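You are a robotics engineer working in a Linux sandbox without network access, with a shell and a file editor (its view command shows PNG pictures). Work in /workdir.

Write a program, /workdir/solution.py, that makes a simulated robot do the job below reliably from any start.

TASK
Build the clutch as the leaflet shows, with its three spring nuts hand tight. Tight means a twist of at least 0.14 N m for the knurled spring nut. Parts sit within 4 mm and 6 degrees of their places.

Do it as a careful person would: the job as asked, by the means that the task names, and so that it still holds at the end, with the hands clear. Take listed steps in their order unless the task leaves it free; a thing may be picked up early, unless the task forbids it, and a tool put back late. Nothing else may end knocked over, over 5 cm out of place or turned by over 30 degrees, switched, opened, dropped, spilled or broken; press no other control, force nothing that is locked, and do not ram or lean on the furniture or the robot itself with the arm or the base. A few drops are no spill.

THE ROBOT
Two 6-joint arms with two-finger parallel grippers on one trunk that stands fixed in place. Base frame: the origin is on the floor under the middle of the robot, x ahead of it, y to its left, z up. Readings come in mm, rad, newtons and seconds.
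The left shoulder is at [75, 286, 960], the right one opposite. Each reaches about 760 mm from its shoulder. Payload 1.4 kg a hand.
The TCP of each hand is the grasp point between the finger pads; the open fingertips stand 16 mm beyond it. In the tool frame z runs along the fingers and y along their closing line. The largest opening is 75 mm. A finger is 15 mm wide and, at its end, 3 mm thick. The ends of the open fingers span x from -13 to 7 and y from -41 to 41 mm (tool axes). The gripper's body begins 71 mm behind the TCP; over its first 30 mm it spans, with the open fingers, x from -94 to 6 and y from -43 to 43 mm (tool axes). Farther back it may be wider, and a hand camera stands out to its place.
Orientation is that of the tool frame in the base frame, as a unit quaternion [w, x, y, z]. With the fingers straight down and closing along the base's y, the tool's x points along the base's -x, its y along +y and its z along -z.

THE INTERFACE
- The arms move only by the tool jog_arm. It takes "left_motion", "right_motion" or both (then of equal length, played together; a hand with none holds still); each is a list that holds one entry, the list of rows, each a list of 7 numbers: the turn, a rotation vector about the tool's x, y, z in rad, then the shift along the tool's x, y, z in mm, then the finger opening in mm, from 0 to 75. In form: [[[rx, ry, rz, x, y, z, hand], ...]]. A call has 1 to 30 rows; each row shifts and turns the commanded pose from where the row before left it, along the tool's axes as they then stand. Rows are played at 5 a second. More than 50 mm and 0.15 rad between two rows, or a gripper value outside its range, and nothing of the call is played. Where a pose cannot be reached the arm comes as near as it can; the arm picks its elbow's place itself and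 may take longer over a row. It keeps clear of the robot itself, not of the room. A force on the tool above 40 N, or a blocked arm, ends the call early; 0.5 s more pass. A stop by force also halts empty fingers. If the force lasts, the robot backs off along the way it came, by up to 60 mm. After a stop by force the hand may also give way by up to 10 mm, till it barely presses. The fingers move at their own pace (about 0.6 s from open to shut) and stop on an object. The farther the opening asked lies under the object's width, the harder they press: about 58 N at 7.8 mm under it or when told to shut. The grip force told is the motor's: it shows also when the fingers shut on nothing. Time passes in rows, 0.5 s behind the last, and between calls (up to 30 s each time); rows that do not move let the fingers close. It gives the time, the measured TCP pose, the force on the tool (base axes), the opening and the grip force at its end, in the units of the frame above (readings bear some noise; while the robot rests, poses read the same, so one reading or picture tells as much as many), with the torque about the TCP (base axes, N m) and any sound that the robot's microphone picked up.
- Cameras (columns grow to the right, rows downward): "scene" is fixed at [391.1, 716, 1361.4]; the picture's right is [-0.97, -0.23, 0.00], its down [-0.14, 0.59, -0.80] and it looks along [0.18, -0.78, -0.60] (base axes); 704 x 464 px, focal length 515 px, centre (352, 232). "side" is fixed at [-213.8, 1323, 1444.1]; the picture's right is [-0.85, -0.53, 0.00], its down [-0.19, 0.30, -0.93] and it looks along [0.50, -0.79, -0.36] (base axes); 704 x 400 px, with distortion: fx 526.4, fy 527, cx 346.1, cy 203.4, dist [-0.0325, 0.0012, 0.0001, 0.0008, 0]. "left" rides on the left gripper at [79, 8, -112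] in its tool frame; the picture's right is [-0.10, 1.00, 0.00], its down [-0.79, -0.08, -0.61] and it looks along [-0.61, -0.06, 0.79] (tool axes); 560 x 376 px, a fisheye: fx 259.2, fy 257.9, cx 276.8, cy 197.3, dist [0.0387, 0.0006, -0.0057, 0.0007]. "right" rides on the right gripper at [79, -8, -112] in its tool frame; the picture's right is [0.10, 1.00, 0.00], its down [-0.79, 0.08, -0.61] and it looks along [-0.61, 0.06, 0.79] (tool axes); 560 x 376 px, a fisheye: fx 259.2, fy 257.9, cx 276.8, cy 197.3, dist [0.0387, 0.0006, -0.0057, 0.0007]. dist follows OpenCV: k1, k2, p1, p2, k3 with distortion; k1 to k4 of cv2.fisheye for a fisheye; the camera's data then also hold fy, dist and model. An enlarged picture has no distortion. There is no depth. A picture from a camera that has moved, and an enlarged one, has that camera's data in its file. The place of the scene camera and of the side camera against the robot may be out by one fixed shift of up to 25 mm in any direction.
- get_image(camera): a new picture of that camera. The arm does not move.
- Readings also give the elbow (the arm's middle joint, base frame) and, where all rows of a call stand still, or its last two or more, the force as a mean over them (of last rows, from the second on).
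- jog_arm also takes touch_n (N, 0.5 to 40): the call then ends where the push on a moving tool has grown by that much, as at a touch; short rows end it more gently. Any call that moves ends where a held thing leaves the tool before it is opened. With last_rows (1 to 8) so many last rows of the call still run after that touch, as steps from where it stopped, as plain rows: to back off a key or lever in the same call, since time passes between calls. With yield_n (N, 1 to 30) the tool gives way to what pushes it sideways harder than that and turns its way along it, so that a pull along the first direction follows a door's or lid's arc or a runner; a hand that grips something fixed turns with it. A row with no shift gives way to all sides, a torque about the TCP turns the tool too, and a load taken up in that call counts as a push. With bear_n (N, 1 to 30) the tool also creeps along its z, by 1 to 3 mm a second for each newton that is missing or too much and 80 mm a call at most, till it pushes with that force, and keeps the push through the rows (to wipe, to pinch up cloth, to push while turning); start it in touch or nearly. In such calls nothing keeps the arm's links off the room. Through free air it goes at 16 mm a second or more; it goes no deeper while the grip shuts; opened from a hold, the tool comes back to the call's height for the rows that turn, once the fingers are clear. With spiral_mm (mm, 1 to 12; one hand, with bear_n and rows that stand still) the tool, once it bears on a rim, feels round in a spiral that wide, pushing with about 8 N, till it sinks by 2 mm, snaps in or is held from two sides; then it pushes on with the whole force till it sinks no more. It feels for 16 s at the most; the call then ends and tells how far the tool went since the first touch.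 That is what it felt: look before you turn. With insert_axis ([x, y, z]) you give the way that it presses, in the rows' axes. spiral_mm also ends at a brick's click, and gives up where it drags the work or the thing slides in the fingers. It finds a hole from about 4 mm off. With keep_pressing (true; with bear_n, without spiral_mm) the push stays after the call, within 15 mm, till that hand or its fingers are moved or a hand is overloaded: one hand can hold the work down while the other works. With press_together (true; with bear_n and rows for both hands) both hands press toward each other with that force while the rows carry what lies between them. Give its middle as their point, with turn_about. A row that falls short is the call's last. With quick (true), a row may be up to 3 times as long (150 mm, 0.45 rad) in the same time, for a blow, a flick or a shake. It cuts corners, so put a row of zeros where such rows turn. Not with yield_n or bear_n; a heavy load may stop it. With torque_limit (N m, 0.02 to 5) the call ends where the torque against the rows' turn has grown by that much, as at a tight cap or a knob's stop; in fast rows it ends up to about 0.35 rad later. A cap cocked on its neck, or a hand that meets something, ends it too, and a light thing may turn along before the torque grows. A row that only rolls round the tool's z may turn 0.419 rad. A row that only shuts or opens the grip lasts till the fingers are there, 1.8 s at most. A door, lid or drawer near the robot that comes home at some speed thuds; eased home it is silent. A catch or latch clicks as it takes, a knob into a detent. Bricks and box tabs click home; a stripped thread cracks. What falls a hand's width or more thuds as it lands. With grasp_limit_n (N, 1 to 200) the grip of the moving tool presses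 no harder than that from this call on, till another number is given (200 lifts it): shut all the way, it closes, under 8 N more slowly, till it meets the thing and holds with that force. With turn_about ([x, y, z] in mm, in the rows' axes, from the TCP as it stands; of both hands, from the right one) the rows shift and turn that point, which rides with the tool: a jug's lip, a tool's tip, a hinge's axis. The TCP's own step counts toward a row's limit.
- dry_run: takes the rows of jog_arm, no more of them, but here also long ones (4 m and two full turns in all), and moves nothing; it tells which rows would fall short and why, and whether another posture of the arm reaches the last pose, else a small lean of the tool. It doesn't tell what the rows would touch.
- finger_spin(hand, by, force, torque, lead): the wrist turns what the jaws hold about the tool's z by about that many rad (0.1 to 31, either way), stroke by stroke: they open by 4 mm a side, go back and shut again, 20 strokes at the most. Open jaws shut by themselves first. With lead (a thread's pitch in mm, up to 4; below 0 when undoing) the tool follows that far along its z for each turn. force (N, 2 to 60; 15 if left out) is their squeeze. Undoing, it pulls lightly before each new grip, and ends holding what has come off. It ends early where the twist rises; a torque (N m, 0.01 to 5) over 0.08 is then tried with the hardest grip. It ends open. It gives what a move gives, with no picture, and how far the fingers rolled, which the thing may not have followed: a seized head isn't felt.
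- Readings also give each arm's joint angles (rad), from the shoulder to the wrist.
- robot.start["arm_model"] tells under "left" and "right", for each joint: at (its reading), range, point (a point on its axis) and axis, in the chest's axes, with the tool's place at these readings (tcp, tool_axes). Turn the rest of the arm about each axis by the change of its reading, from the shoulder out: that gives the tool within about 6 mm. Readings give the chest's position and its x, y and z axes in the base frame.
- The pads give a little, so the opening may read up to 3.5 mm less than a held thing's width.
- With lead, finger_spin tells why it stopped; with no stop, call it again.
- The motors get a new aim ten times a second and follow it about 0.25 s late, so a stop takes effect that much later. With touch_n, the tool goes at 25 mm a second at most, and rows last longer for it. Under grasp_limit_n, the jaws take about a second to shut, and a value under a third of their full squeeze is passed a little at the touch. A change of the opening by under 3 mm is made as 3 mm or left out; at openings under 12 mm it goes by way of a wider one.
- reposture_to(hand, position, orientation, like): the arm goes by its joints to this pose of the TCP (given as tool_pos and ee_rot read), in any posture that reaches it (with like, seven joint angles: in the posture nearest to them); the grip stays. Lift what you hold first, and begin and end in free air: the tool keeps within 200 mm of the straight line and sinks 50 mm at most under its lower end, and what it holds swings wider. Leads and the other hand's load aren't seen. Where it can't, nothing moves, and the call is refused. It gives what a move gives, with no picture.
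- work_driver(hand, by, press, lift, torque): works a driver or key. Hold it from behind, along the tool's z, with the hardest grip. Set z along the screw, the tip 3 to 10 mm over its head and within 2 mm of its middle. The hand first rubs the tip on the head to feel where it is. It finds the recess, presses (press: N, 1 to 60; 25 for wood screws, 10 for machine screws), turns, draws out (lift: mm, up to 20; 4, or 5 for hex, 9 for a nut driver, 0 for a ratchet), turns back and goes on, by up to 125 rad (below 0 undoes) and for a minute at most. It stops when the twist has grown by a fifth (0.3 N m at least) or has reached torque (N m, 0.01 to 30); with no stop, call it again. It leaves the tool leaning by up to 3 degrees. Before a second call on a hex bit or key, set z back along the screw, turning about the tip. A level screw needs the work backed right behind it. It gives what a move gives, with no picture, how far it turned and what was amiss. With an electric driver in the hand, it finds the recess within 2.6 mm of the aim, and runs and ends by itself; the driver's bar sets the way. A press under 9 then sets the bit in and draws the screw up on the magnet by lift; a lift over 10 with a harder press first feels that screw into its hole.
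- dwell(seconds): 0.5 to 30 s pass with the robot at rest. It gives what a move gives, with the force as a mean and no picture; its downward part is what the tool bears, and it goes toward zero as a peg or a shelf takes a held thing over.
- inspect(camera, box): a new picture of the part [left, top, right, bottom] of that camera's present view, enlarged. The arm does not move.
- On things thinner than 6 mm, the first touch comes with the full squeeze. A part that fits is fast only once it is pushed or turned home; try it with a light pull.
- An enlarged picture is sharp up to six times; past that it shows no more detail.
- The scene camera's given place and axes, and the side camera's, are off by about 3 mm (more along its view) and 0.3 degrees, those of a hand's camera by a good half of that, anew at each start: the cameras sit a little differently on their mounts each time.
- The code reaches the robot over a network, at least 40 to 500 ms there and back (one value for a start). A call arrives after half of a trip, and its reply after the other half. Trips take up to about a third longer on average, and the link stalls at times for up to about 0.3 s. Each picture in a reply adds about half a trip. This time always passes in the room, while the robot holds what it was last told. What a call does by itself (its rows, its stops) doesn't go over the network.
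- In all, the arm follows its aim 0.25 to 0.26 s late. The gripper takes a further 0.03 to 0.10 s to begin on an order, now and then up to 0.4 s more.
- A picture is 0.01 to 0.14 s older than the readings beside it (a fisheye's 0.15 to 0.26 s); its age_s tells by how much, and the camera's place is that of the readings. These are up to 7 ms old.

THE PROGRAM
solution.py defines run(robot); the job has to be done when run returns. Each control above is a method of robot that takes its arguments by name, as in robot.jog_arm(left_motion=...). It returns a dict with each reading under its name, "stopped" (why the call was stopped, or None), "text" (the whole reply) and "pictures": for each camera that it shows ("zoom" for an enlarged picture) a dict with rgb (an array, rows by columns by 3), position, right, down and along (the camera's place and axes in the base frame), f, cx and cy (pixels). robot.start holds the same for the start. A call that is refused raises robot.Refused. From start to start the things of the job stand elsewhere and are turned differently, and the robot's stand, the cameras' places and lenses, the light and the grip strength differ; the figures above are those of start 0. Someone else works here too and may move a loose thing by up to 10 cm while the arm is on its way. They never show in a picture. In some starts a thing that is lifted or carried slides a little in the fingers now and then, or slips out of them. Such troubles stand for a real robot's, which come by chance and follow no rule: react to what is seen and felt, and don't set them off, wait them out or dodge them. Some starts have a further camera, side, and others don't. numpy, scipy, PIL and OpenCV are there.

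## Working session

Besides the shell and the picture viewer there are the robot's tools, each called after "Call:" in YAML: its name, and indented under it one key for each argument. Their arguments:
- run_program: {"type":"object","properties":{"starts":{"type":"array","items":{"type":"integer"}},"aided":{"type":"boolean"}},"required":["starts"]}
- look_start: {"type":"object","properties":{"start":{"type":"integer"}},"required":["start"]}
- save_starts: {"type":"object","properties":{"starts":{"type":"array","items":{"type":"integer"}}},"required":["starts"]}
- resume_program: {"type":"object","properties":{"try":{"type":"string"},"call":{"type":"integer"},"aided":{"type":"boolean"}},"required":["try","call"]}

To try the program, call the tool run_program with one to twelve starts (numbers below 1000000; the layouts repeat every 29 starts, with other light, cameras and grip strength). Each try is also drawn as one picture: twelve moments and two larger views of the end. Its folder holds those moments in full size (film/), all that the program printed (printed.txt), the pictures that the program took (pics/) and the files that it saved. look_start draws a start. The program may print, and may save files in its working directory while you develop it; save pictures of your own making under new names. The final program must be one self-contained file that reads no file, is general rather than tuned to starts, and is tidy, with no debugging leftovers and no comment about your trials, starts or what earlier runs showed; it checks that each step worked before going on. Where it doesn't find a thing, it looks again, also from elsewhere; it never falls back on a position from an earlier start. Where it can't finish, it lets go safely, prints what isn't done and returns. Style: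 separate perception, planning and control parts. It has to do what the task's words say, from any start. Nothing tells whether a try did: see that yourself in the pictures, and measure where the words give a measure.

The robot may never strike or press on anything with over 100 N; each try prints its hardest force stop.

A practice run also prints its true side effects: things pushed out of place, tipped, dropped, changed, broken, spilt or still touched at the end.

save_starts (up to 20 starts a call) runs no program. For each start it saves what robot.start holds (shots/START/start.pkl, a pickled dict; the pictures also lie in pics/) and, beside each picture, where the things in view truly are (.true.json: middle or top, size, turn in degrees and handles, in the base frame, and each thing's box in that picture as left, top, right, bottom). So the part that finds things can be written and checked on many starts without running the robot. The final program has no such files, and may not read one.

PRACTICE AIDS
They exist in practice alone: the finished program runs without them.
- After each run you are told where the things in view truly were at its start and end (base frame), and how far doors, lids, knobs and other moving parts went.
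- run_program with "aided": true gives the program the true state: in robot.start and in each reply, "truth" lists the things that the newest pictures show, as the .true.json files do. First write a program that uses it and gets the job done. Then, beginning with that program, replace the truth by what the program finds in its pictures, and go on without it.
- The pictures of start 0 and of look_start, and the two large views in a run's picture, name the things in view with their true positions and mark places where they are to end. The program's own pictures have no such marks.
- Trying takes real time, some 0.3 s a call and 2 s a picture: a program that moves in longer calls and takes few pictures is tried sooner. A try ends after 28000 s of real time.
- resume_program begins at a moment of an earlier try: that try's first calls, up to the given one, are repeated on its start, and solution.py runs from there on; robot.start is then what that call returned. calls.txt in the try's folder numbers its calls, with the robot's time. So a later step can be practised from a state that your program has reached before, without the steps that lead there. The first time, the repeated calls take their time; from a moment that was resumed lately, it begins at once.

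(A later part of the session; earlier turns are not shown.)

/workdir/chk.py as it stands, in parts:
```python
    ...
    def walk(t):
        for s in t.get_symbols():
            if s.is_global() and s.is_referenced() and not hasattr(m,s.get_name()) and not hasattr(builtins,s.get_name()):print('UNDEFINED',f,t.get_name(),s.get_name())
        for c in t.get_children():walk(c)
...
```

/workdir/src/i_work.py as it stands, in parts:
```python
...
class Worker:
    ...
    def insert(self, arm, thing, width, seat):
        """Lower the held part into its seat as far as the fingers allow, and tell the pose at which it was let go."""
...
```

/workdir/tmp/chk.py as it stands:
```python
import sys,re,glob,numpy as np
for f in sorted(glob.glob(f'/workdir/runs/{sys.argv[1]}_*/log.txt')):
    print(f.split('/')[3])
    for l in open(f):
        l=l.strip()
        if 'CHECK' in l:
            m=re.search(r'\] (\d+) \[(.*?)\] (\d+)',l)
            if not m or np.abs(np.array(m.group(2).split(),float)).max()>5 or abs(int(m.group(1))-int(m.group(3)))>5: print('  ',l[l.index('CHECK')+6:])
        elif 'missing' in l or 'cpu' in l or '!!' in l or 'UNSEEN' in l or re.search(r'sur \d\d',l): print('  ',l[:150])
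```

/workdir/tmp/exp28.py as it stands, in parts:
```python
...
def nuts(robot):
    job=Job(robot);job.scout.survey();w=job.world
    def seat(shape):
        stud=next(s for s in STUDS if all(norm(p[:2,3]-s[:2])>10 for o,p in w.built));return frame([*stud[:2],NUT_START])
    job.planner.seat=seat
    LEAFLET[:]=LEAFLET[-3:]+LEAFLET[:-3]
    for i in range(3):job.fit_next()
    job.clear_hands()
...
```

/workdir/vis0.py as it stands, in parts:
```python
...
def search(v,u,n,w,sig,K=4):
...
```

```bash
cd /workdir && cat src/g_control.py
```

```text
from f_plan import *


# ======================================================================================
# CONTROL 1: moving an arm by true poses, and taking pictures
# ======================================================================================
class Trouble(Exception):
    """A step did not work; the job looks again and tries anew."""


class Swung(Trouble):
    """The fingers have closed in on a part, but they still hold it."""


class Lost(Trouble):
    """A part is no longer where it was; it is likely to be near a place."""

    def __init__(self, message, place):
        super().__init__(message)
        self.place = place


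class Arm:
    SAG = 7.0

    def __init__(self, rig, name, kinematics):
        self.rig, self.name, self.kinematics, self.estimator = rig, name, kinematics, rig.estimator
        self.read = None
        self.note(rig.robot.start)
        self.command, self.opening, self.in_step = self.read, min(self.gap, 75.0), True
        self.lens = View(name, rig.robot.start["pictures"][name])
        self.mount = inv(self.read) @ self.lens.read_pose
        self.load, self.load_gap, self.lead = None, 0.0, np.zeros(6)

    def note(self, reply):
        """Take in the readings; the joint angles are made to agree with the finer pose reading."""
        name, before = self.name, self.read
        q = np.array(reply[name + "_joint angles"])[MOVING_JOINTS]
        position = np.array(reply[name + "_tool_pos"])
        stated = Rotation.from_quat(np.roll(reply[name + "_ee_rot"], -1)).as_matrix()
        T, J = self.kinematics.jacobian(q)
        weight = np.r_[[1 / 0.1] * 3, [1 / 0.0007] * 3]
        A = np.vstack([J * weight[:, None], np.eye(6) / 0.0007])
        q = q + np.linalg.lstsq(A, np.r_[weight * offset(frame(position, stated), T), np.zeros(6)], rcond=None)[0]
        read = frame(position, self.kinematics.forward(q)[:3, :3])
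        if before is not None and not np.array_equal(q, self.q):
            moved = offset(read, before)
            self.estimator.travelled(name, norm(moved[:3]) + 200 * norm(moved[3:]), q - self.q)
        self.q, self.read, self.gap = q, read, reply[name + "_finger_gap"]
        self.force, self.torque = np.array(reply[name + "_wrist_force"]), np.array(reply[name + "_wrist_torque"])

    @property
    def pose(self):
        return self.estimator.tool(self.name, self.q, self.read)

    @property
    def camera(self):
        return self.pose @ self.estimator.mount(self.name, self.mount)

    @property
    def other(self):
        return next(arm for arm in self.rig.arms.values() if arm is not self)

    @property
    def skeleton(self):
        return self.kinematics.skeleton(self.q)

    @property
    def outline(self):
        """The outermost points of the hand and of what it holds, in the tool's frame."""
        corners = hand(round(self.gap)).corners.reshape(-1, 3)
        return np.vstack([corners, self.load.bounds(self.estimator.local("part"))]) if self.load else corners

    def twist_about(self, point):
        """The torque (N m) that is felt about the vertical through a point, the joints' friction included."""
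        return self.torque[2] + np.cross(self.pose[:3, 3] - point, self.force)[2] / 1000

    def azimuth_of(self, point):
        away = np.asarray(point) - self.kinematics.base
        return float(np.arctan2(away[1], away[0]))

    def postures(self, poses):
        """Roughly, the joint readings for true tool poses, and how far they are from the limits of reach."""
        errors, x = self.estimator.errors[self.name], self.estimator.state(self.name)
        poses = poses @ inv(nudged(np.eye(4), x[ArmErrors.TOOL]))
        poses[..., :3, 3] -= errors.shift(x, poses)
        q, spare = self.kinematics.solve(poses)
        q = q - errors.slack(x, q)
        return q, self.kinematics.margin(q, spare)

    def reading_for(self, pose):
        """The reading at which the tool truly has a pose."""
        read = pose
        for _ in range(4):
            read = read @ inv(self.estimator.tool(self.name, self.kinematics.solve(read)[0], read)) @ pose
        return read

    def play(self, commands, openings=None, **options):
        """Send commanded poses, in the frame of the readings, as rows; tell why they were cut short, if so."""
        openings = [self.opening] * len(commands) if openings is None else openings
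        for first in range(0, len(commands), 30):
            rows, last = [], self.command
            for pose, opening in zip(commands[first:first + 30], openings[first:first + 30]):
                step = inv(last) @ pose
                rows.append([*map(float, rotvec(step[:3, :3])), *map(float, step[:3, 3]), float(opening)])
                last = pose
            reply = self.rig.move("jog_arm", **{self.name + "_motion": [rows]}, **options)
            self.command, self.opening = last, rows[-1][6]
            reason = reply["stopped"] or next((f"{key}: {reply[key]}" for key in reply if "out of reach" in key), None)
            if reason:
                self.command, self.in_step = shifted(self.read, self.SAG * UP), False
            if self.load and abs(self.gap - self.load_gap) > 0.8: log("  gap", self.load_gap, self.gap)  # DEV
            self.check_load()
            if reason:
                return reason
        return None

    def check_load(self):
        if self.load and self.gap < self.load_gap - min(4.5, self.load_gap / 2):
            load, self.load = self.load, None
            self.set_opening(self.opening)
            if self.gap < 0.6:
                raise Lost(f"the {load.name} slipped out of the {self.name} hand", self.pose[:3, 3])
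            self.load, self.load_gap = load, self.gap
            raise Swung(f"the {load.name} has swung round in the {self.name} hand")

    def resume(self):
        """After a call was cut short, tie the commanded pose to the present one again, if the arm has room for that."""
        if not self.in_step:
            goal = shifted(self.read, self.SAG * UP)
            with contextlib.suppress(Trouble):
                self.rig.move("reposture_to", hand=self.name, position=goal[:3, 3].tolist(),
                              orientation=np.roll(Rotation.from_matrix(goal[:3, :3]).as_quat(), 1).tolist(),
                              like=np.insert(self.q, 2, 0.0).tolist())
                self.command, self.in_step = goal, True
            if not self.in_step: log("resume refused")  # DEV

    @staticmethod
    def straight(start, goal, step, turn=0.1):
        way = offset(goal, start)
        count = int(max(1, np.ceil(norm(way[:3]) / step), np.ceil(norm(way[3:]) / turn)))
        return [nudged(start, way * (i + 1) / count) for i in range(count)]

    def swing_over(self, start, goal, step):
        """Commands along an eased line in joint space, lifted where the hand or its load would dip."""
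        q = self.kinematics.solve(np.array([start, goal]))[0]
        outline = self.outline
        for count in itertools.count(2):
            t = np.linspace(0, 1, count + 1)
            postures = q[0] + np.outer(t - np.sin(2 * np.pi * t) / (8 * np.pi), q[1] - q[0])
            poses = [start, *map(self.kinematics.forward, postures[1:-1]), goal]
            hops = np.array([offset(b, a) for a, b in zip(poses, poses[1:])])
            if np.linalg.norm(hops[:, :3], axis=1).max() < step and np.linalg.norm(hops[:, 3:], axis=1).max() < 0.11:
                break
        heights = [lowest(self.estimator.tool(self.name, *pair), outline) for pair in zip(postures, poses)]
        level = min(heights[0], heights[-1], CLEAR_Z + self.SAG)
        return [shifted(pose, max(level - height, 0) * UP) for pose, height in zip(poses[1:], heights[1:])], postures

    def travel(self, goal, opening=None, precedence=True):
        """Rise clear of the work, swing over and come down to a true pose; the other arm gives way if need be."""
        reason = ""
        for _ in range(3):
            rise, drop = (max(CLEAR_Z - lowest(pose, self.outline), 0.0) for pose in (self.pose, goal))
            if rise > 10:
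                self.play(self.straight(self.command, shifted(self.command, (rise + 5) * UP), 15.0))
            if precedence and "other arm" in reason:
                self.other.park(precedence=False)
            self.resume()
            over = shifted(self.reading_for(shifted(goal, drop * UP)), self.SAG * UP)
            commands, postures = self.swing_over(self.command, over, 25.0 if self.load else 35.0)
            gaps = [apart(self.kinematics.skeleton(q), self.other.skeleton) for q in postures]
            if precedence and min(gaps) < min(ARMS_APART - 20, max(gaps[0] - 5, gaps[-1] + 1)):
                self.other.park(precedence=False)
            if drop:
                commands += self.straight(over, shifted(self.reading_for(goal), self.SAG * UP), 15.0)
            commands += commands[-1:] * 2
            reason = self.play(commands, None if opening is None else [opening] * len(commands))
            if not reason:
                log("travel", self.name, "lag", fmt(offset(self.read, self.command)), "r %.0f" % norm((self.read[:3, 3] - self.kinematics.base)[:2]))  # DEV
                return self.note_lead()
        raise Trouble(f"the {self.name} arm did not get to its goal")

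    def park(self, precedence=True):
        spot = frame([*(self.kinematics.base[:2] + [250, 0]), TABLE_Z + 250], tool_axes(0.0, 0.0))
        if norm(offset(spot, self.pose)) > 45:
            self.travel(spot, precedence=precedence)

    def shift(self, step, pace=10.0, **options):
        """Move by a step (a shift, or a shift and a turn) from the present command."""
        commands = self.straight(self.command, nudged(self.command, np.r_[step, np.zeros(6 - len(step))]), pace)
        return self.play(commands + commands[-1:], **options)

    def set_opening(self, opening, **options):
        return self.play([self.command] * 2, [opening] * 2, **options)

    def note_lead(self):
        """Note how far the command lies from the tool in free air."""
        self.lead = offset(self.command, self.read)

    @property
    def pressing(self):
        """How much farther (mm) the command lies below the tool than when it came down through free air."""
        return self.read[2, 3] - self.command[2, 3] + self.lead[2]

    def miss(self, goal, point):
        """What a point of the tool still has to shift, and the tool to turn, to reach a goal pose."""
        pose = self.pose
        return np.r_[apply(goal, point) - apply(pose, point), offset(goal, pose)[3:]]

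    def correct(self, step, point):
        """Shift and turn the command about a point of the tool, never far from where the tool is."""
        wanted = turned(shifted(self.command, step[:3]), step[3:], apply(self.command, point) + step[:3])
        limit = np.r_[[9.0] * 2, 14.0, [rad(6)] * 3] + np.abs(step) * (norm(step[:3]) > 8)
        lead = np.clip(offset(wanted, self.read), np.minimum(self.lead, 0) - limit, np.maximum(self.lead, 0) + limit)
        commands = self.straight(self.command, nudged(self.read, lead), 6.0, 0.05)
        if self.play(commands + commands[-1:]):
            raise Trouble(f"the {self.name} arm was stopped")

    def settle(self, goal, point, across, upright, turn_deg, tries=8):
        """Correct the command until the tool rests at a goal pose, within some tolerances; tell if it does."""
        trace = []  # DEV
        for attempt in range(tries + 1):
            miss = self.miss(goal, point)
            trace.append(fmt(miss))  # DEV
            close = norm(miss[:2]) < across and abs(miss[2]) < upright and norm(miss[3:]) < rad(turn_deg)
            if close or attempt == tries:
                log("  settle", attempt, trace[0], "->", trace[-1], "press %.1f" % self.pressing, "" if close else "UNSETTLED")  # DEV
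                return close
            miss[2] *= abs(miss[2]) > 0.6 * upright
            self.correct(0.8 * miss, point)

    def lower(self, goal, point, pace=3.0, most=7.0, patience=1):
        """Come straight down to a goal pose, pressing no farther than most; tell the height that is left.

        Where it is held up, the tool keeps feeling toward the goal's vertical for some more steps."""
        trace = []  # DEV
        for _ in range(60):
            miss = self.miss(goal, point)
            trace.append("%.1f,%.1f,%.1f/%.0f" % (*miss[:3], self.pressing))  # DEV
            patience -= self.pressing > most - 1.5
            if miss[2] > -0.7 or patience < 0:
                break
            step = miss * np.r_[[0.7 if norm(miss[:2]) > 0.3 else 0.0] * 2, 1.0, [0.5] * 3]
            step[2] = max(step[2] + np.clip(self.pressing - 1.0, 0.0, -0.6 * step[2]), -pace, self.pressing - most)
            self.correct(step, point)
        log("  lower", " ".join(trace), "turn", np.round(deg(miss[3:]), 1))  # DEV
        return -miss[2]

    def feel_about(self):
        """Circle ever wider while the tool is held up, till it sinks."""
        centre, height = self.command, self.pose[2, 3]
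        for radius in (3.0, 5.0, 7.0, 9.0):
            if self.play([shifted(centre, polar(radius, a)) for a in np.arange(13) * np.pi / 6] + [centre] * 2):
                raise Trouble(f"the {self.name} arm was stopped")
            log("  felt about", radius, height - self.pose[2, 3])  # DEV
            if self.pose[2, 3] < height - 1.5:
                return


class Rig:
    """The robot with its two arms, its cameras and what has been learnt about them."""

    def __init__(self, robot):
        self.robot = robot
        start = robot.start
        chest = frame(start["chest position"], Rotation.from_matrix(np.array(start["chest axes"]).T).as_matrix())
        kinematics = {name: Kinematics(start["arm_model"][name], chest) for name in ("left", "right")}
        self.estimator = Estimator(kinematics)
        self.arms = {name: Arm(self, name, k) for name, k in kinematics.items()}
        self.fixed = {name: View(name, picture) for name, picture in start["pictures"].items()
                      if name not in self.arms}

    def ask(self, tool, **arguments):
        try:
            reply = getattr(self.robot, tool)(**arguments)
        except self.robot.Refused as refusal:
            raise Trouble(f"{tool} was refused: {refusal}") from refusal
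        replied(tool, reply)  # DEV
        return reply

    def move(self, tool, **arguments):
        reply = self.ask(tool, **arguments)
        for arm in self.arms.values():
            arm.note(reply)
        return reply

    def register(self, view):
        if view.camera in self.arms:
            arm = self.arms[view.camera]
            view.q, view.mount, view.read_tool = arm.q, arm.mount, arm.read
        view.pose = self.estimator.camera(view)
        view.blockers = [(hand(round(arm.gap)), arm.pose) for arm in self.arms.values()]
        return view

    def picture(self, camera):
        return self.register(View(camera, self.ask("get_image", camera=camera)["pictures"][camera]))

    def zoom(self, camera, points, padding=8.0):
        """An enlarged picture that holds the points with some padding (mm), or None if they are out of view."""
        if camera in self.arms:
            lens, pose = self.arms[camera].lens, self.arms[camera].camera
        else:
            lens = self.fixed[camera]
            pose = self.estimator.camera(lens)
        points = np.atleast_2d(points)
        pixels = lens.project(points, pose)
        pad = padding * lens.focal[0] / np.linalg.norm(points - pose[:3, 3], axis=1).min()
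        low, high = np.maximum(pixels.min(0) - pad, 0), np.minimum(pixels.max(0) + pad, lens.size)
        if (high - low).min() < 8:
            return None
        box = [int(low[0]), int(low[1]), int(np.ceil(high[0])), int(np.ceil(high[1]))]
        return self.register(View(camera, self.ask("inspect", camera=camera, box=box)["pictures"]["zoom"]))

    def calibrate_mount(self, arm):
        """Learn how a hand's camera sits from where its own fingers show."""
        fingers = Fingers(arm.gap)
        view = self.register(arm.lens)
        for _ in range(2):
            view.blockers = []
            H = self.estimator.sighting(view, lambda x: self.estimator.tool(arm.name, arm.q, arm.read, x), ())
            fit = locate(view, fingers, arm.pose, H @ self.estimator.P @ H.T + spread(0.3, 0.05))
            if fit.quality > 0.55:
                self.estimator.see_fingers(view, fit)
            log("mount", arm.name, fit.quality, fmt(self.estimator.state(arm.name)[ArmErrors.MOUNT]))  # DEV
            view = view is arm.lens and self.zoom(arm.name, apply(arm.pose, fingers.edges(arm.mount[:3, 3])[0]), 3.0)
```

```bash
cd /workdir && cat src/f_plan.py; grep -n "DEV" src/b_shapes.py src/c_vision.py; cat T S
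```

```text
from e_world import *


# ======================================================================================
# PLANNING 1: where to look from
# ======================================================================================
CLEAR_Z = TABLE_Z + 125.0
ARMS_APART = 165.0
ARM_STAND_X, ARM_STAND_Z = 180.0, 870.0


def tool_axes(azimuth, pitch):
    """Fingers that lean from straight down by pitch toward the azimuth, and close level."""
    return rot_z(azimuth) @ rot([0, -pitch, 0]) @ np.diag([-1.0, 1.0, -1.0])


def lowest(poses, points):
    """The height of the lowest of some points that ride with each pose."""
    return (poses[..., 2, :3] @ points.T).min(-1) + poses[..., 2, 3]


def apart(first, second):
    return float(np.linalg.norm(first[:, None] - second, axis=2).min())


def sightline(bearing, elevation):
    return np.cos(elevation) * heading(bearing) + np.sin(elevation) * UP


def viewpoint(arm, target, radius, wished, distance, avoided=None):
    """A tool pose above the work whose camera sees a disc from near a wished direction and distance."""
    turns = np.array([tool_axes(arm.azimuth_of(target) + a, p)
                      for a in rad(np.arange(-100, 101, 10)) for p in rad(np.arange(-32, 41, 8))])
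    least = max(np.arctan(radius / distance), rad(10))
    rays = unit([(-np.tan(least + more), np.tan(aside), 1.0) for more in rad([0, 6, 12]) for aside in rad([0, -18, 18])])
    turn, ray, factor = (a.ravel() for a in np.meshgrid(range(len(turns)), range(len(rays)), [1, 1.12, 1.25, 1.45]))
    R, ray = turns[turn], rays[ray]
    poses = frames(target - np.einsum("nij,nj->ni", R, arm.mount[:3, 3] + distance * factor[:, None] * ray), R)
    q, margin = arm.postures(poses)
    cost = (np.arccos(np.clip(-np.einsum("nij,nj->ni", R, ray) @ wished, -1, 1)) + np.log(factor)
            + np.maximum(0.3 - margin, 0) + 0.2 * np.abs(ray[:, 1]) + 0.6 * np.abs(ray[:, 0] + 0.25)
            + 0.05 * np.abs(q[:, 5]) + 0.03 * np.abs(q - arm.q).max(1))
    usable = np.flatnonzero((margin > 0.12) & (lowest(poses, arm.outline) > CLEAR_Z))
    for i in usable[np.argsort(cost[usable])]:
        if avoided is None or apart(arm.kinematics.skeleton(q[i]), avoided) > ARMS_APART:
            return poses[i]
    return None


# ======================================================================================
# PLANNING 2: how to hold a part, and how to get it from where it is to where it goes
# ======================================================================================
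Grip = collections.namedtuple("Grip", "pose width cost grounded", defaults=(0.0, False))
Hold = collections.namedtuple("Hold", "cost tool part opening")
Move = collections.namedtuple("Move", "cost arm grip pick place")
NO_HOLD = Hold(np.inf, None, None, None)


def axis_grips(height, pad, width, pitches, azimuths=(0,)):
    """Grips across the axis at a height, with a point of the pads (x, z) there."""
    turns = [tool_axes(rad(a), rad(p)) for a in azimuths for p in pitches]
    return [Grip(frame(height * UP - R @ [pad[0], 0.0, pad[1]], R), width) for R in turns]


def end_grips(shape):
    """Grips along the axis, for a part that lies with its side against something."""
    turns = [rot([side * np.pi / 2, 0, 0]) for side in (-1, 1)]
    return [Grip(frame(shape.height / 2 * UP - R @ [PAD[0], 0.0, depth], R), shape.height, cost)
            for R in turns for depth, cost in ((11.0, 1.5), (17.0, 2.0))]


def ring_grips(radius, width, thickness, azimuth=0.0):
    """Grips across a ring's width with the pads' contact centred on a radius.

    The fingertips bite below the ring or, failing that, slide in on the ground that it lies on."""
    grips = []
    outline = np.array([(FINGER_BACK, 0, FINGER_END), (FINGER_FRONT, 0, FINGER_END), (-26.0, 0, -10.8), (7.5, 0, -10.8)])
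    for side, pitch, (bite, risk) in itertools.product((-1, 1), range(5, 61, 5), ((5.5, 0.0), (4.0, 0.6), (-0.5, 1.5))):
        ahead, _, up = (outline @ tool_axes(0.0, rad(pitch)).T).T
        level = up[0] + bite + thickness / 2
        contact = (np.interp(level, up[:3], ahead[:3]) + np.interp(level, up[::3], ahead[::3])) / 2
        facing = azimuth + side * np.pi / 2
        position = polar(radius, azimuth, thickness / 2 - level) - contact * heading(facing)
        grips.append(Grip(frame(position, tool_axes(facing, rad(pitch))), width, risk, bite < 0))
    return grips


ANY_PITCH = range(-180, 180, 5)
GRIPS = {FRICTION: ring_grips(49.7, 13.5, 3.0, rad(22.5)),
         STEEL: ring_grips(49.2, 13.0, 2.0),
         PRESSURE: axis_grips(22.0, (2.5, 12.0), 15.5, range(0, 66, 5), range(0, 120, 10)),
         LIFTER: axis_grips(17.0, (2.0, 10.5), 15.5, ANY_PITCH),
         CUP: axis_grips(21.3, (1.5, 9.0), 25.0, range(-115, 116, 5)) + axis_grips(8.0, (2.5, 12.0), 21.0, range(120, 241, 5)),
         SPRING: axis_grips(25.0, (2.5, 12.0), 15.5, range(-90, 91, 5)),
         NUT: axis_grips(9.0, (2.5, 12.0), 18.3, range(-90, 91, 5)) + axis_grips(4.1, (2.5, 12.0), 18.3, range(95, 266, 5))}
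GRIPS.update({shape: GRIPS[shape] + end_grips(shape) for shape in LYING})
HIGHEST_DROP = {FRICTION: 34.0, STEEL: 32.0, LIFTER: 10.0, PRESSURE: 7.0, CUP: 15.0, SPRING: 14.0, NUT: 0.0}
NUT_OPENING = 28.0
SAFE_LEAN = {FRICTION: 14.0, STEEL: 14.0, CUP: 18.0, NUT: 30.0, SPRING: 7.0}


class Room:
    """What a hand has to keep clear of near a point."""

    def __init__(self, world, centre, but=None):
        near = [(shape, pose) for shape, pose in world.solids(but) if norm((pose[:3, 3] - centre)[:2]) < 220 + shape.radius]
        self.solids = [(shape, inv(pose), shape.bounds(pose)[:, 2].max(), shape.middle(pose)) for shape, pose in near]
        self.cloud = np.vstack([np.zeros((0, 3))] + [apply(pose, shape.cloud) for shape, pose in near])
        self.back = world.bench()[:, 0].max()

    def clearance(self, tool, opening):
        """The hand's least distance from anything, beyond the berths that its pieces want; 6 mm is plenty."""
        model = hand(round(opening))
        corners, berths = apply(tool, model.corners.reshape(-1, 3)), np.repeat(model.BERTHS, 8)
        low = corners[:, 2] - berths
        least = min(6.0, low.min() - TABLE_Z, self.back - corners[:, 0].max())
        for shape, back, top, middle in self.solids:
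            near = (low < top + 6) & (np.linalg.norm(corners - middle, axis=1) < shape.radius + shape.height / 2 + 10)
            if near.any():
                least = min(least, (shape.distance(apply(back, corners[near])) - berths[near]).min())
        if least < -1:
            return least
        points = apply(inv(tool), self.cloud[self.cloud[:, 2] > low.min() - 6])
        return min(least, model.clearance(points[(points[:, 2] < 22) & (np.abs(points[:, 1]) < 55)]))


def strain(arm, tools):
    """What tool poses cost an arm, which must also be able to rise from them; infinite if out of its reach."""
    corners = hand(30).corners.reshape(-1, 3)
    ahead, heights = (tools[..., i, :3] @ corners.T + tools[..., i, 3:] for i in (0, 2))
    bottom, off_stand = heights.min(-1), np.maximum(ahead - ARM_STAND_X, heights - ARM_STAND_Z).min(-1)
    q, margin = arm.postures(tools)
    raised = frames(tools[..., :3, 3] + np.maximum(CLEAR_Z + 20 - bottom, 0)[..., None] * UP, tools[..., :3, :3])
    margin = np.minimum(margin, arm.postures(raised)[1] + 0.03)
    pitch = np.arccos(np.clip(-tools[..., 2, 2], -1, 1))
    cost = 4 * np.maximum(0.25 - margin, 0) + 0.1 * np.abs(q[..., 5]) + 0.5 * np.maximum(pitch - rad(25), 0)
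    cost = cost + 0.03 * np.maximum(30 - off_stand, 0)
    return np.where((margin > 0.055) & (bottom > TABLE_Z - 35) & (off_stand > 0), cost, np.inf)


class Site:
    """The ways for an arm to hold a shape at one pose, with each of some grips.

    The part may be let go up to a drop above the pose, or leaning. The hand also has to clear a sweep about the vertical."""

    def __init__(self, arm, room, shape, pose, grips, spares, drop=0.0, leans=(0.0,), sweep=()):
        self.room, self.grips, self.spares, self.drop, self.sweep, self.pivot = room, grips, spares, drop, sweep, pose[:3, 3]
        self.least = 0.3
        held = np.array([grip.pose for grip in grips])[:, None]
        tools = np.concatenate([self.leaning(pose @ shape.turns @ held, rad(lean), shape.radius) for lean in leans], 1)
        self.tools, self.known = tools, {}
        self.costs = np.max([strain(arm, turned(np.eye(4), a * UP, self.pivot) @ tools) for a in (0.0, *sweep)], 0)
        self.costs += np.repeat(np.abs(leans) / (np.abs(leans).max() + 1e-9), len(shape.turns))

    def leaning(self, tools, angle, radius):
        """Tool poses turned about their closing line through the part's foot, which stays clear of the floor."""
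        R = Rotation.from_rotvec(angle * tools[..., :3, 1].reshape(-1, 3)).as_matrix().reshape(tools.shape[:2] + (3, 3))
        return frames(self.pivot + radius * abs(np.sin(angle)) * UP - R @ self.pivot, R) @ tools

    def clearance(self, tool, opening, width):
        least = self.room.clearance(tool, opening)
        others = [turned(tool, a * UP, self.pivot) for a in self.sweep] + [shifted(tool, h * UP) for h in (8, 20)]
        for other, gap in [(tool, width)] + [(other, opening) for other in others]:
            least = min(least, self.room.clearance(other, gap)) if least > self.least else least
        return least

    def best(self, k):
        """The best hold with grip k."""
        if k not in self.known:
            grip, best, found = self.grips[k], NO_HOLD, 0
            for i in np.argsort(self.costs[k]):
                if self.costs[k, i] >= best.cost or found >= 6:
                    break
                hold = min((self.fitted(grip, self.tools[k, i], self.costs[k, i], spare) for spare in self.spares),
                           key=lambda other: other.cost)
                best, found = min(best, hold, key=lambda other: other.cost), found + (hold is not NO_HOLD)
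            self.known[k] = best
        return self.known[k]

    def fitted(self, grip, tool, cost, spare):
        """A hold at the height, up to the allowed drop, that best trades the drop against the hand's room."""
        best, rise, opening = NO_HOLD, 0.0, grip.width + spare
        while True:
            raised = shifted(tool, rise * UP)
            clear = self.clearance(raised, opening, grip.width)
            total = cost + 0.06 * rise + 0.35 * max(2.5 - clear, 0) + 0.08 * (max(self.spares) - spare)
            if clear > self.least and total < best.cost:
                best = Hold(total, raised, raised @ inv(grip.pose), opening)
            if clear > 2.3 or rise >= self.drop:
                return best
            rise = min(rise + max(2.0 - clear, 0.8), self.drop)


class Planner:
    def __init__(self, arms, world):
        self.arms, self.world = list(arms), world

    def pick_site(self, arm, thing, pose):
        room = Room(self.world, pose[:3, 3], but=thing)
        return Site(arm, room, thing.shape, pose, GRIPS[thing.shape], (13.0, 8.0))

    def seat_site(self, arm, thing, seat, grips):
        pose, shape = self.world.basket @ seat, thing.shape
        return Site(arm, Room(self.world, pose[:3, 3], but=thing), shape, pose, grips, (7.0,), HIGHEST_DROP[shape],
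                    sweep=rad([-20.0, -40.0]) if shape is NUT else ())

    def rest_site(self, arm, thing, pose, grips):
        lean = SAFE_LEAN.get(thing.shape, 0.0) * (tilt_of(pose) < 0.1)
        return Site(arm, Room(self.world, pose[:3, 3], but=thing), thing.shape, pose, grips, (8.0,), 3.0,
                    lean * np.array([0, -0.5, 0.5, -1, 1]) if lean else (0.0,))

    @staticmethod
    def link(arm, source, target):
        """The best move between two sites, or None."""
        own = np.array([grip.cost for grip in source.grips])
        bounds, best, found = own + source.costs.min(1) + target.costs.min(1), None, 0
        for k in np.argsort(bounds):
            if bounds[k] >= (best.cost if best else np.inf) or found >= 8:
                break
            if source.best(k) is not NO_HOLD and target.best(k) is not NO_HOLD:
                cost, found = own[k] + source.best(k).cost + target.best(k).cost, found + 1
                if not best or cost < best.cost:
                    best = Move(cost, arm, source.grips[k], source.best(k), target.best(k))
        return best

    def picks(self, thing, pose):
        sites = [(arm, self.pick_site(arm, thing, way)) for arm in self.arms for way in thing.shape.ways_up(pose)]
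        return [(arm, site) for arm, site in sites if np.isfinite(site.costs).any()]

    def cheapest(self, picks, target):
        """The best move from any of some pick sites to the site that a function gives for an arm."""
        targets = {arm: target(arm) for arm in {arm for arm, _ in picks}}
        moves = (self.link(arm, site, targets[arm]) for arm, site in picks)
        return min(filter(None, moves), key=lambda move: move.cost, default=None)

    def to_seat(self, thing, picks, seat):
        return self.cheapest(picks, lambda arm: self.seat_site(arm, thing, seat, GRIPS[thing.shape]))

    def to_rest(self, thing, picks, pose):
        return self.cheapest(picks, lambda arm: self.rest_site(arm, thing, pose, GRIPS[thing.shape]))

    def free_spots(self, thing):
        """Places to put a thing down: a plate on free rails, a small part on flat ground near either arm or both."""
        world, others = self.world, self.world.solids(but=thing)
        if thing.shape in PLATES:
            return sorted(world.rests(but=thing), key=lambda rest: norm(rest - thing.middle))
        trays = [(shape, pose) for shape, pose in others if isinstance(shape, Tray)]
        grid = list(itertools.product(range(-165, 126, 12), range(-165, 166, 12), [0]))
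        points = np.vstack([apply(pose, grid) for _, pose in trays])
        points[:, 2] = world.floor(points)
        cloud = np.vstack([apply(pose, shape.cloud) for shape, pose in others])
        room = cKDTree(cloud[:, :2]).query(points[:, :2])[0]
        points, room = points[(room > 19) & (points[:, 2] < TRAY_Z + 1)], room[(room > 19) & (points[:, 2] < TRAY_Z + 1)]
        reach = np.array([np.linalg.norm((points - arm.kinematics.base)[:, :2], axis=1) for arm in self.arms])
        own = np.argmin([norm((thing.middle - arm.kinematics.base)[:2]) for arm in self.arms])
        spots = []
        for cost, count in ((np.abs(reach[own] - 400), 3), (reach.max(0), 2), (np.abs(reach[1 - own] - 400), 1)):
            cost = cost - 3 * np.minimum(room, 35)
            for _ in range(count):
                spots.append(points[cost.argmin()])
                cost = cost + 1000 * (np.linalg.norm(points - spots[-1], axis=1) < 45)
        return spots

    def standing(self, thing):
        return [frame(spot) for spot in self.free_spots(thing)]

    def lying(self, thing):
        """Poses in which a small part would lie on the free spots, the ones across the arms' reach first."""
        shape, poses = thing.shape, []
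        for aside, spot in itertools.product(rad([90, -90, 60, -60, 120, -120, 30, -30, 150, -150, 0, 180]), self.free_spots(thing)[:2]):
            arm = min(self.arms, key=lambda arm: norm((spot - arm.kinematics.base)[:2]))
            pose = frame(R=rot_z(arm.azimuth_of(spot) + aside) @ rot([0, rad(LYING[shape]), 0]))
            poses.append(shifted(pose, spot - [*shape.middle(pose)[:2], lowest(pose, shape.cloud)]))
        return poses

    def next_move(self, thing, seat):
        """The move that seats a thing, or else one that puts it down in a better way; and that resting pose.

        Without a seat, any free spot will do."""
        picks = self.picks(thing, thing.pose)
        direct = None if seat is None else self.to_seat(thing, picks, seat)
        if direct or not picks:
            return direct, None
        handy = [pose for pose in self.standing(thing)
                 if seat is None or self.to_seat(thing, self.picks(thing, pose), seat)]
        for pose in handy:
            move = self.to_rest(thing, picks, pose)
            if move:
                return move, pose
        fallback = None, None
        for pose in self.lying(thing) if thing.shape in LYING else []:
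            move = self.to_rest(thing, picks, pose)
            if move:
                later = self.picks(thing, pose)
                if any(self.to_rest(thing, later, upright) for upright in handy[:3]):
                    return move, pose
                fallback = fallback if fallback[0] else (move, pose)
        return fallback

    def placing(self, arm, thing, width, seat=None, rest=None):
        """The best hold for letting go of the held thing at a seat or a resting pose.

        As the thing sits in the hand a little off the plan, this may use up the plan's reserves."""
        grips = [Grip(inv(self.world.estimator.local("part")), width)]
        site = self.seat_site(arm, thing, seat, grips) if rest is None else self.rest_site(arm, thing, rest, grips)
        site.least, site.drop = -0.9, 1.25 * site.drop
        return None if site.best(0) is NO_HOLD else site.best(0)

    def dumping(self, arm, thing, lean):
        """A free spot, and the tool pose that brings whatever the hand holds down to the ground there."""
        held = thing.shape.middle(self.world.estimator.local("part"))
        for spot, pitch in itertools.product(self.free_spots(thing), rad([15, 30, 45, 0])):
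            R = rot(lean * heading(arm.azimuth_of(spot))) @ tool_axes(arm.azimuth_of(spot), pitch)
            tool = frame(spot - [*(R @ held)[:2], lowest(frame(R=R), arm.outline) - 2.0], R)
            if np.isfinite(strain(arm, tool)) and Room(self.world, spot, but=thing).clearance(tool, arm.gap + 15) > 0:
                return spot, tool
        return None, None

    def seat(self, shape):
        """Where the next part of a shape goes, in the basket's frame; a nut is first set on its stud's end."""
        built = self.world.built
        stack = FLOOR + sum(other.height for other, _ in built if other in (FRICTION, STEEL))
        if shape in PLATES or shape is LIFTER:
            return frame((FLOOR if shape is LIFTER else stack) * UP)
        plate = next(pose for other, pose in built if other is PRESSURE)
        stud = next(stud for stud in STUDS if all(other is not shape or norm(pose[:2, 3] - stud[:2]) > 10 for other, pose in built))
        guides = [pose[:3, 3] for other, pose in built if other is CUP] if shape is SPRING else apply(plate, STUDS)
        guide = min(guides, key=lambda point: norm((point - stud)[:2]))
        share, height = {CUP: (0.6, CUP_SEAT), SPRING: (1.0, CUP_SEAT + 1.5), NUT: (0.0, NUT_START)}[shape]
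        return frame([*(stud + share * (guide - stud))[:2], height])

    def strokes(self, nut, berth, widest=rad(90)):
        """The arm, its grip at the start of a clockwise stroke and the angle of the stroke that turns a nut best."""
        pose = frame([*nut.pose[:2, 3], TABLE_Z + NUT_SEAT])
        room, step, best = Room(self.world, pose[:3, 3], but=nut), rad(5), (-np.inf, None, None, 0.0)
        for arm, pitch in itertools.product(self.arms, range(5, 71, 5)):
            azimuths = deg(arm.azimuth_of(pose[:3, 3])) + np.arange(70, -71, -5)
            grips = np.array([grip.pose for grip in axis_grips(10.5, (1.5, 10.0), 18.3, [pitch], azimuths)])
            costs, run = strain(arm, pose @ grips), []
            for i in range(len(grips)):
                free = costs[i] < 1.1 and room.clearance(pose @ grips[i], NUT_OPENING) > berth
                run = (run + [i])[-int(widest / step) - 1:] if free else []
                worth = step * len(run) - 0.5 * costs[run].max(initial=0.0)
                if len(run) > 4 + berth and worth > best[0]:
                    best = worth, arm, grips[run[0]], step * (len(run) - 1)
        return best[1] and best[1:]
#!/usr/bin/env python3
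"""trouble summary of runs: T 026 [start...]"""
import sys,glob,re,itertools
for d in sorted(glob.glob(f'/workdir/runs/{sys.argv[1]}_*')):
    if sys.argv[2:] and d.split('start')[-1] not in sys.argv[2:]:continue
    L=open(d+'/log.txt').read().split('\n');cp='-';ev=[]
    for l in L:
        w=l.split()
        if 'CHECKPOINT' in l:cp=w[-1]
        m=re.search(r'(TROUBLE|GAVE UP|CRASH|BLOCKED|TIGHT False|resume refused)(.*)|(SURVEYED missing \[.+\])|(^\w+Error.*)',l)
        if m:
            t=(m.group(3) or m.group(4) or (m.group(1) if m.group(1) in('BLOCKED','CRASH','TIGHT False') else m.group(2).strip()))
            for a in('the ','knurled spring ','clutch ','spring c',' plate'):t=t.replace(a,'c' if a=='spring c' else '')
            ev.append((cp,t[:60],w[0]))
        if 'MOVE' in l and 'rest False' not in l:ev.append((cp,'setdown',w[0]))
    out=[f"[{k[0]}]{g[0][2]}s {k[1]}"+(f' x{len(g)}' if len(g)>1 else '') for k,g in((k,list(g)) for k,g in itertools.groupby(ev,lambda e:e[:2]))]
    print(d.split('/')[-1],'cp',cp,' '.join(L[-2].split()[:1]+L[-2].split()[3:]),'|','; '.join(out[:14]))
#!/bin/bash
# short log: S run_dir [from_checkpoint [to_checkpoint]]
awk -v a="${2:--1}" -v b="${3:-99}" 'BEGIN{on=(a<0)} /CHECKPOINT/{on=($4>=a && $4<b)} on' $1/log.txt | grep -v 'travel\|tray q\|basket q\|settle\|identify\|mount\|discover' | cut -c1-${W:-170}
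```

```bash
cd /workdir && cat > build.py <<'EOF'
"""build.py [out]: concatenates src/*.py into one tidy file"""
import glob,re,sys,ast
parts=[]
for f in sorted(glob.glob('/workdir/src/[a-j]_*.py')):
    lines=[l for l in open(f).read().split('\n') if not l.endswith('# DEV') and not re.match(r'from ([a-j]_\w+|dev) import \*',l)]
    parts.append('\n'.join(lines).strip('\n'))
text=open('/workdir/src/header.txt').read()+'\n\n\n'.join(parts)+'\n'
# drop names of exceptions that only the DEV lines used
tree=ast.parse(text);lines=text.split('\n')
for n in ast.walk(tree):
    if isinstance(n,ast.ExceptHandler) and n.name and not any(isinstance(m,ast.Name) and m.id==n.name for b in n.body for m in ast.walk(b)):
        lines[n.lineno-1]=lines[n.lineno-1].replace(' as '+n.name,'')
text='\n'.join(lines);tree=ast.parse(text)
out=sys.argv[1] if sys.argv[1:] else '/workdir/tmp/built.py'
open(out,'w').write(text)
# reports: leftovers, unused definitions and locals, long lines
for i,l in enumerate(lines):
    if re.search(r'\b(log|tell|snap|keep|fmt|fpose|replied|checkpoint)\(|DEV|traceback|CALLS',l) and 'np.log' not in l:print('LEFTOVER',i+1,l)
names=[n.id for n in ast.walk(tree) if isinstance(n,ast.Name) and isinstance(n.ctx,ast.Load)]+[n.attr for n in ast.walk(tree) if isinstance(n,ast.Attribute) and isinstance(n.ctx,ast.Load)]
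for n in ast.walk(tree):
    if isinstance(n,(ast.FunctionDef,ast.ClassDef)) and n.name not in names and n.name not in('run','__init__'):print('UNUSED def',n.name)
    if isinstance(n,ast.Attribute) and isinstance(n.ctx,ast.Store) and n.attr not in names:print('UNUSED attr',n.attr,n.lineno)
    if isinstance(n,ast.Name) and isinstance(n.ctx,ast.Store) and n.id not in names and n.id!='_':print('UNUSED name',n.id,n.lineno)
    if isinstance(n,ast.FunctionDef):
        loads={m.id for m in ast.walk(n) if isinstance(m,ast.Name) and isinstance(m.ctx,ast.Load)}
        for m in ast.walk(n):
            if isinstance(m,ast.Name) and isinstance(m.ctx,ast.Store) and m.id not in loads and m.id!='_':print('UNUSED local',n.name,m.id)
        for a in n.args.args:
            if a.arg not in loads and a.arg!='self':print('UNUSED arg',n.name,a.arg)
print(len(lines),'lines; longest',max(map(len,lines)),'; over 125:',sum(len(l)>125 for l in lines))
EOF
cat > src/header.txt <<'EOF'
"""Builds the clutch of the leaflet: the plates in turn, lifter, pressure plate, then cups, springs and nuts.

Perception fits the edges of shape models to the pictures, and a filter learns from these fits how the arms'
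readings err. Planning chooses grips and regrips that keep the hand clear. Control lines each part up under the
hands' cameras, checks its seat in new pictures, and feels each nut's twist.
"""
EOF
python3 build.py && python3 -c "
import sys; sys.path.insert(0,'/workdir/tmp'); import time; t=time.time(); import built; print(time.time()-t)"; python3 chk.py | grep -v ' top '; du -sh runs; df -h /workdir | tail -1; nproc; free -g | head -2
```

```text
LEFTOVER 215                 k[k] = keep(points[k], margin)
LEFTOVER 310     def keep(points, margin):
UNUSED arg hides eye
UNUSED arg hides eye
2874 lines; longest 138 ; over 125: 10
0.6047074794769287
5.5G	runs
/dev/vda        252G  7.1G   75G   9% /
2
               total        used        free      shared  buff/cache   available
Mem:               3           0           3           0           0           3
```

Call:
run_program:
  starts: [232,236,233,241]

```text
start 232: the program ran to its end; ended at 2378 s after 1193 calls; force stops 0; side effects: none; picture: runs/030_start232/film.png
truly, at the start (base frame, mm): clutch basket middle [604.0, -52.0, 786.0], turned -95.0 degrees; friction plate middle [504.0, 128.0, 760.0], turned -89.0 degrees; steel plate middle [501.0, 278.0, 759.0], turned -89.0 degrees; friction plate middle [651.0, 281.0, 760.0], turned -89.0 degrees; steel plate middle [654.0, 131.0, 759.0], turned -89.0 degrees; friction plate middle [670.0, -240.0, 760.0], turned -90.0 degrees; clutch lifter middle [564.0, -283.0, 759.0], turned -17.0 degrees; pressure plate middle [670.0, -390.0, 770.0], turned -90.0 degrees; spring cup middle [524.0, -173.0, 760.0], turned 66.0 degrees; clutch spring middle [456.0, -143.0, 748.0], turned 37.0 degrees; spring cup middle [534.0, -380.0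, 760.0], turned -122.0 degrees; clutch spring middle [451.0, -310.0, 765.0], turned -150.0 degrees; spring cup middle [580.0, -326.0, 760.0], turned -173.0 degrees; clutch spring middle [486.0, -374.0, 765.0], turned -10.0 degrees; knurled spring nut middle [441.0, -275.0, 749.0], turned 91.0 degrees; knurled spring nut middle [583.0, -415.0, 755.0], turned -15.0 degrees
truly, at the end (base frame, mm): clutch basket middle [604.0, -52.0, 786.0], turned -95.0 degrees; friction plate middle [604.0, -53.0, 788.0], turned -140.0 degrees; steel plate middle [603.0, -53.0, 786.0], turned -71.0 degrees; friction plate middle [603.0, -51.0, 783.0], turned -50.0 degrees; steel plate middle [602.0, -52.0, 791.0], turned -57.0 degrees; friction plate middle [603.0, -53.0, 793.0], turned -95.0 degrees; clutch lifter middle [603.0, -53.0, 794.0], turned 47.0 degrees; pressure plate middle [603.0, -51.0, 807.0], turned -95.0 degrees; spring cup middle [627.0, -53.0, 800.0], turned 79.0 degrees; clutch spring middle [589.0, -72.0, 806.0], turned -161.0 degrees; spring cup middle [590.0, -71.0, 799.0], turned -87.0 degrees; clutch spring middle [628.0, -53.0, 806.0], turned -124.0 degrees; spring cup middle [593.0, -30.0, 799.0], turned 170.0 degrees; clutch spring middle [592.0, -29.0, 806.0], turned 9.0 degrees; knurled spring nut middle [590.0, -72.0, 828.0], turned -4.0 degrees; knurled spring nut middle [627.0, -54.0, 828.0], turned -31.0 degrees

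start 236: the program ran to its end; ended at 2318 s after 1480 calls; force stops 0; side effects: none; picture: runs/030_start236/film.png
truly, at the start (base frame, mm): clutch basket middle [665.0, 45.0, 786.0], turned -82.0 degrees; friction plate middle [524.0, 228.0, 760.0], turned -89.0 degrees; steel plate middle [521.0, 378.0, 759.0], turned -89.0 degrees; friction plate middle [671.0, 381.0, 760.0], turned -89.0 degrees; steel plate middle [674.0, 231.0, 759.0], turned -89.0 degrees; friction plate middle [670.0, -140.0, 760.0], turned -90.0 degrees; clutch lifter middle [558.0, -274.0, 759.0], turned -108.0 degrees; pressure plate middle [696.0, -321.0, 766.0], turned 65.0 degrees; spring cup middle [488.0, -49.0, 751.0], turned 9.0 degrees; clutch spring middle [433.0, -134.0, 748.0], turned 90.0 degrees; spring cup middle [485.0, -161.0, 760.0], turned -5.0 degrees; clutch spring middle [541.0, -167.0, 765.0], turned 154.0 degrees; spring cup middle [452.0, -318.0, 760.0], turned -28.0 degrees; clutch spring middle [585.0, -350.0, 765.0], turned 155.0 degrees; knurled spring nut middle [553.0, -126.0, 755.0], turned 119.0 degrees; knurled spring nut middle [537.0, -342.0, 755.0], turned 172.0 degrees
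truly, at the end (base frame, mm): clutch basket middle [665.0, 45.0, 786.0], turned -82.0 degrees; friction plate middle [665.0, 44.0, 788.0], turned -36.0 degrees; steel plate middle [665.0, 45.0, 786.0], turned 158.0 degrees; friction plate middle [667.0, 45.0, 783.0], turned -172.0 degrees; steel plate middle [665.0, 45.0, 791.0], turned -57.0 degrees; friction plate middle [666.0, 44.0, 793.0], turned -37.0 degrees; clutch lifter middle [665.0, 45.0, 794.0], turned -47.0 degrees; pressure plate middle [665.0, 44.0, 807.0], turned 38.0 degrees; spring cup middle [657.0, 22.0, 799.0], turned 11.0 degrees; clutch spring middle [657.0, 21.0, 806.0], turned 87.0 degrees; spring cup middle [689.0, 48.0, 800.0], turned 21.0 degrees; clutch spring middle [689.0, 49.0, 806.0], turned 173.0 degrees; spring cup middle [650.0, 63.0, 799.0], turned -40.0 degrees; clutch spring middle [649.0, 63.0, 806.0], turned -174.0 degrees; knurled spring nut middle [689.0, 49.0, 829.0], turned 110.0 degrees; knurled spring nut middle [656.0, 23.0, 828.0], turned 78.0 degrees

start 233: the program ran to its end; ended at 2003 s after 1215 calls; force stops 0; side effects: none; picture: runs/030_start233/film.png
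truly, at the start (base frame, mm): clutch basket middle [593.0, -15.0, 786.0], turned 83.0 degrees; friction plate middle [452.0, 199.0, 760.0], turned -91.0 degrees; steel plate middle [456.0, 349.0, 759.0], turned -91.0 degrees; friction plate middle [606.0, 345.0, 760.0], turned -91.0 degrees; steel plate middle [602.0, 195.0, 759.0], turned -91.0 degrees; friction plate middle [620.0, -190.0, 760.0], turned -90.0 degrees; clutch lifter middle [486.0, -275.0, 759.0], turned -14.0 degrees; pressure plate middle [649.0, -342.0, 767.0], turned -56.0 degrees; spring cup middle [510.0, -165.0, 760.0], turned -90.0 degrees; clutch spring middle [468.0, -98.0, 748.0], turned 180.0 degrees; spring cup middle [510.0, -225.0, 760.0], turned -90.0 degrees; clutch spring middle [402.0, -290.0, 765.0], turned 107.0 degrees; spring cup middle [531.0, -289.0, 760.0], turned -177.0 degrees; clutch spring middle [511.0, -396.0, 765.0], turned 71.0 degrees; knurled spring nut middle [405.0, -159.0, 755.0], turned 37.0 degrees; knurled spring nut middle [418.0, -222.0, 755.0], turned -123.0 degrees
truly, at the end (base frame, mm): clutch basket middle [593.0, -15.0, 786.0], turned 83.0 degrees; friction plate middle [594.0, -14.0, 788.0], turned -97.0 degrees; steel plate middle [594.0, -15.0, 786.0], turned 179.0 degrees; friction plate middle [593.0, -15.0, 783.0], turned 174.0 degrees; steel plate middle [592.0, -15.0, 791.0], turned -61.0 degrees; friction plate middle [594.0, -14.0, 793.0], turned -97.0 degrees; clutch lifter middle [593.0, -15.0, 794.0], turned -31.0 degrees; pressure plate middle [594.0, -15.0, 807.0], turned -36.0 degrees; spring cup middle [569.0, -13.0, 800.0], turned -83.0 degrees; clutch spring middle [608.0, 5.0, 806.0], turned 50.0 degrees; spring cup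 middle [603.0, -37.0, 799.0], turned -43.0 degrees; clutch spring middle [570.0, -14.0, 806.0], turned 139.0 degrees; spring cup middle [608.0, 5.0, 799.0], turned -161.0 degrees; clutch spring middle [603.0, -38.0, 806.0], turned 114.0 degrees; knurled spring nut middle [569.0, -12.0, 829.0], turned 16.0 degrees; knurled spring nut middle [602.0, -37.0, 828.0], turned 151.0 degrees

start 241: the program ran to its end; ended at 2058 s after 1202 calls; force stops 0; side effects: none; picture: runs/030_start241/film.png
truly, at the start (base frame, mm): clutch basket middle [488.0, 106.0, 786.0], turned 19.0 degrees; friction plate middle [365.0, 295.0, 760.0], turned -89.0 degrees; steel plate middle [362.0, 445.0, 759.0], turned -89.0 degrees; friction plate middle [512.0, 448.0, 760.0], turned -89.0 degrees; steel plate middle [515.0, 298.0, 759.0], turned -89.0 degrees; friction plate middle [520.0, -90.0, 760.0], turned -90.0 degrees; clutch lifter middle [338.0, -177.0, 759.0], turned 18.0 degrees; pressure plate middle [509.0, -227.0, 770.0], turned -71.0 degrees; spring cup middle [374.0, -41.0, 760.0], turned 81.0 degrees; clutch spring middle [418.0, -26.0, 765.0], turned -114.0 degrees; spring cup middle [410.0, -125.0, 760.0], turned -90.0 degrees; clutch spring middle [394.0, -295.0, 765.0], turned 96.0 degrees; spring cup middle [330.0, -107.0, 760.0], turned -139.0 degrees; clutch spring middle [281.0, -288.0, 748.0], turned 90.0 degrees; knurled spring nut middle [379.0, -79.0, 755.0], turned -99.0 degrees; knurled spring nut middle [381.0, -228.0, 755.0], turned -86.0 degrees
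truly, at the end (base frame, mm): clutch basket middle [488.0, 106.0, 786.0], turned 19.0 degrees; friction plate middle [488.0, 105.0, 788.0], turned -27.0 degrees; steel plate middle [488.0, 105.0, 786.0], turned -174.0 degrees; friction plate middle [489.0, 105.0, 783.0], turned -161.0 degrees; steel plate middle [488.0, 105.0, 791.0], turned 174.0 degrees; friction plate middle [488.0, 105.0, 793.0], turned -116.0 degrees; clutch lifter middle [488.0, 106.0, 794.0], turned 6.0 degrees; pressure plate middle [488.0, 106.0, 807.0], turned 18.0 degrees; spring cup middle [480.0, 129.0, 800.0], turned 98.0 degrees; clutch spring middle [472.0, 88.0, 806.0], turned -122.0 degrees; spring cup middle [511.0, 101.0, 799.0], turned -64.0 degrees; clutch spring middle [479.0, 129.0, 806.0], turned 109.0 degrees; spring cup middle [472.0, 87.0, 800.0], turned -73.0 degrees; clutch spring middle [511.0, 101.0, 806.0], turned -146.0 degrees; knurled spring nut middle [480.0, 129.0, 829.0], turned -70.0 degrees; knurled spring nut middle [512.0, 101.0, 828.0], turned -142.0 degrees
```

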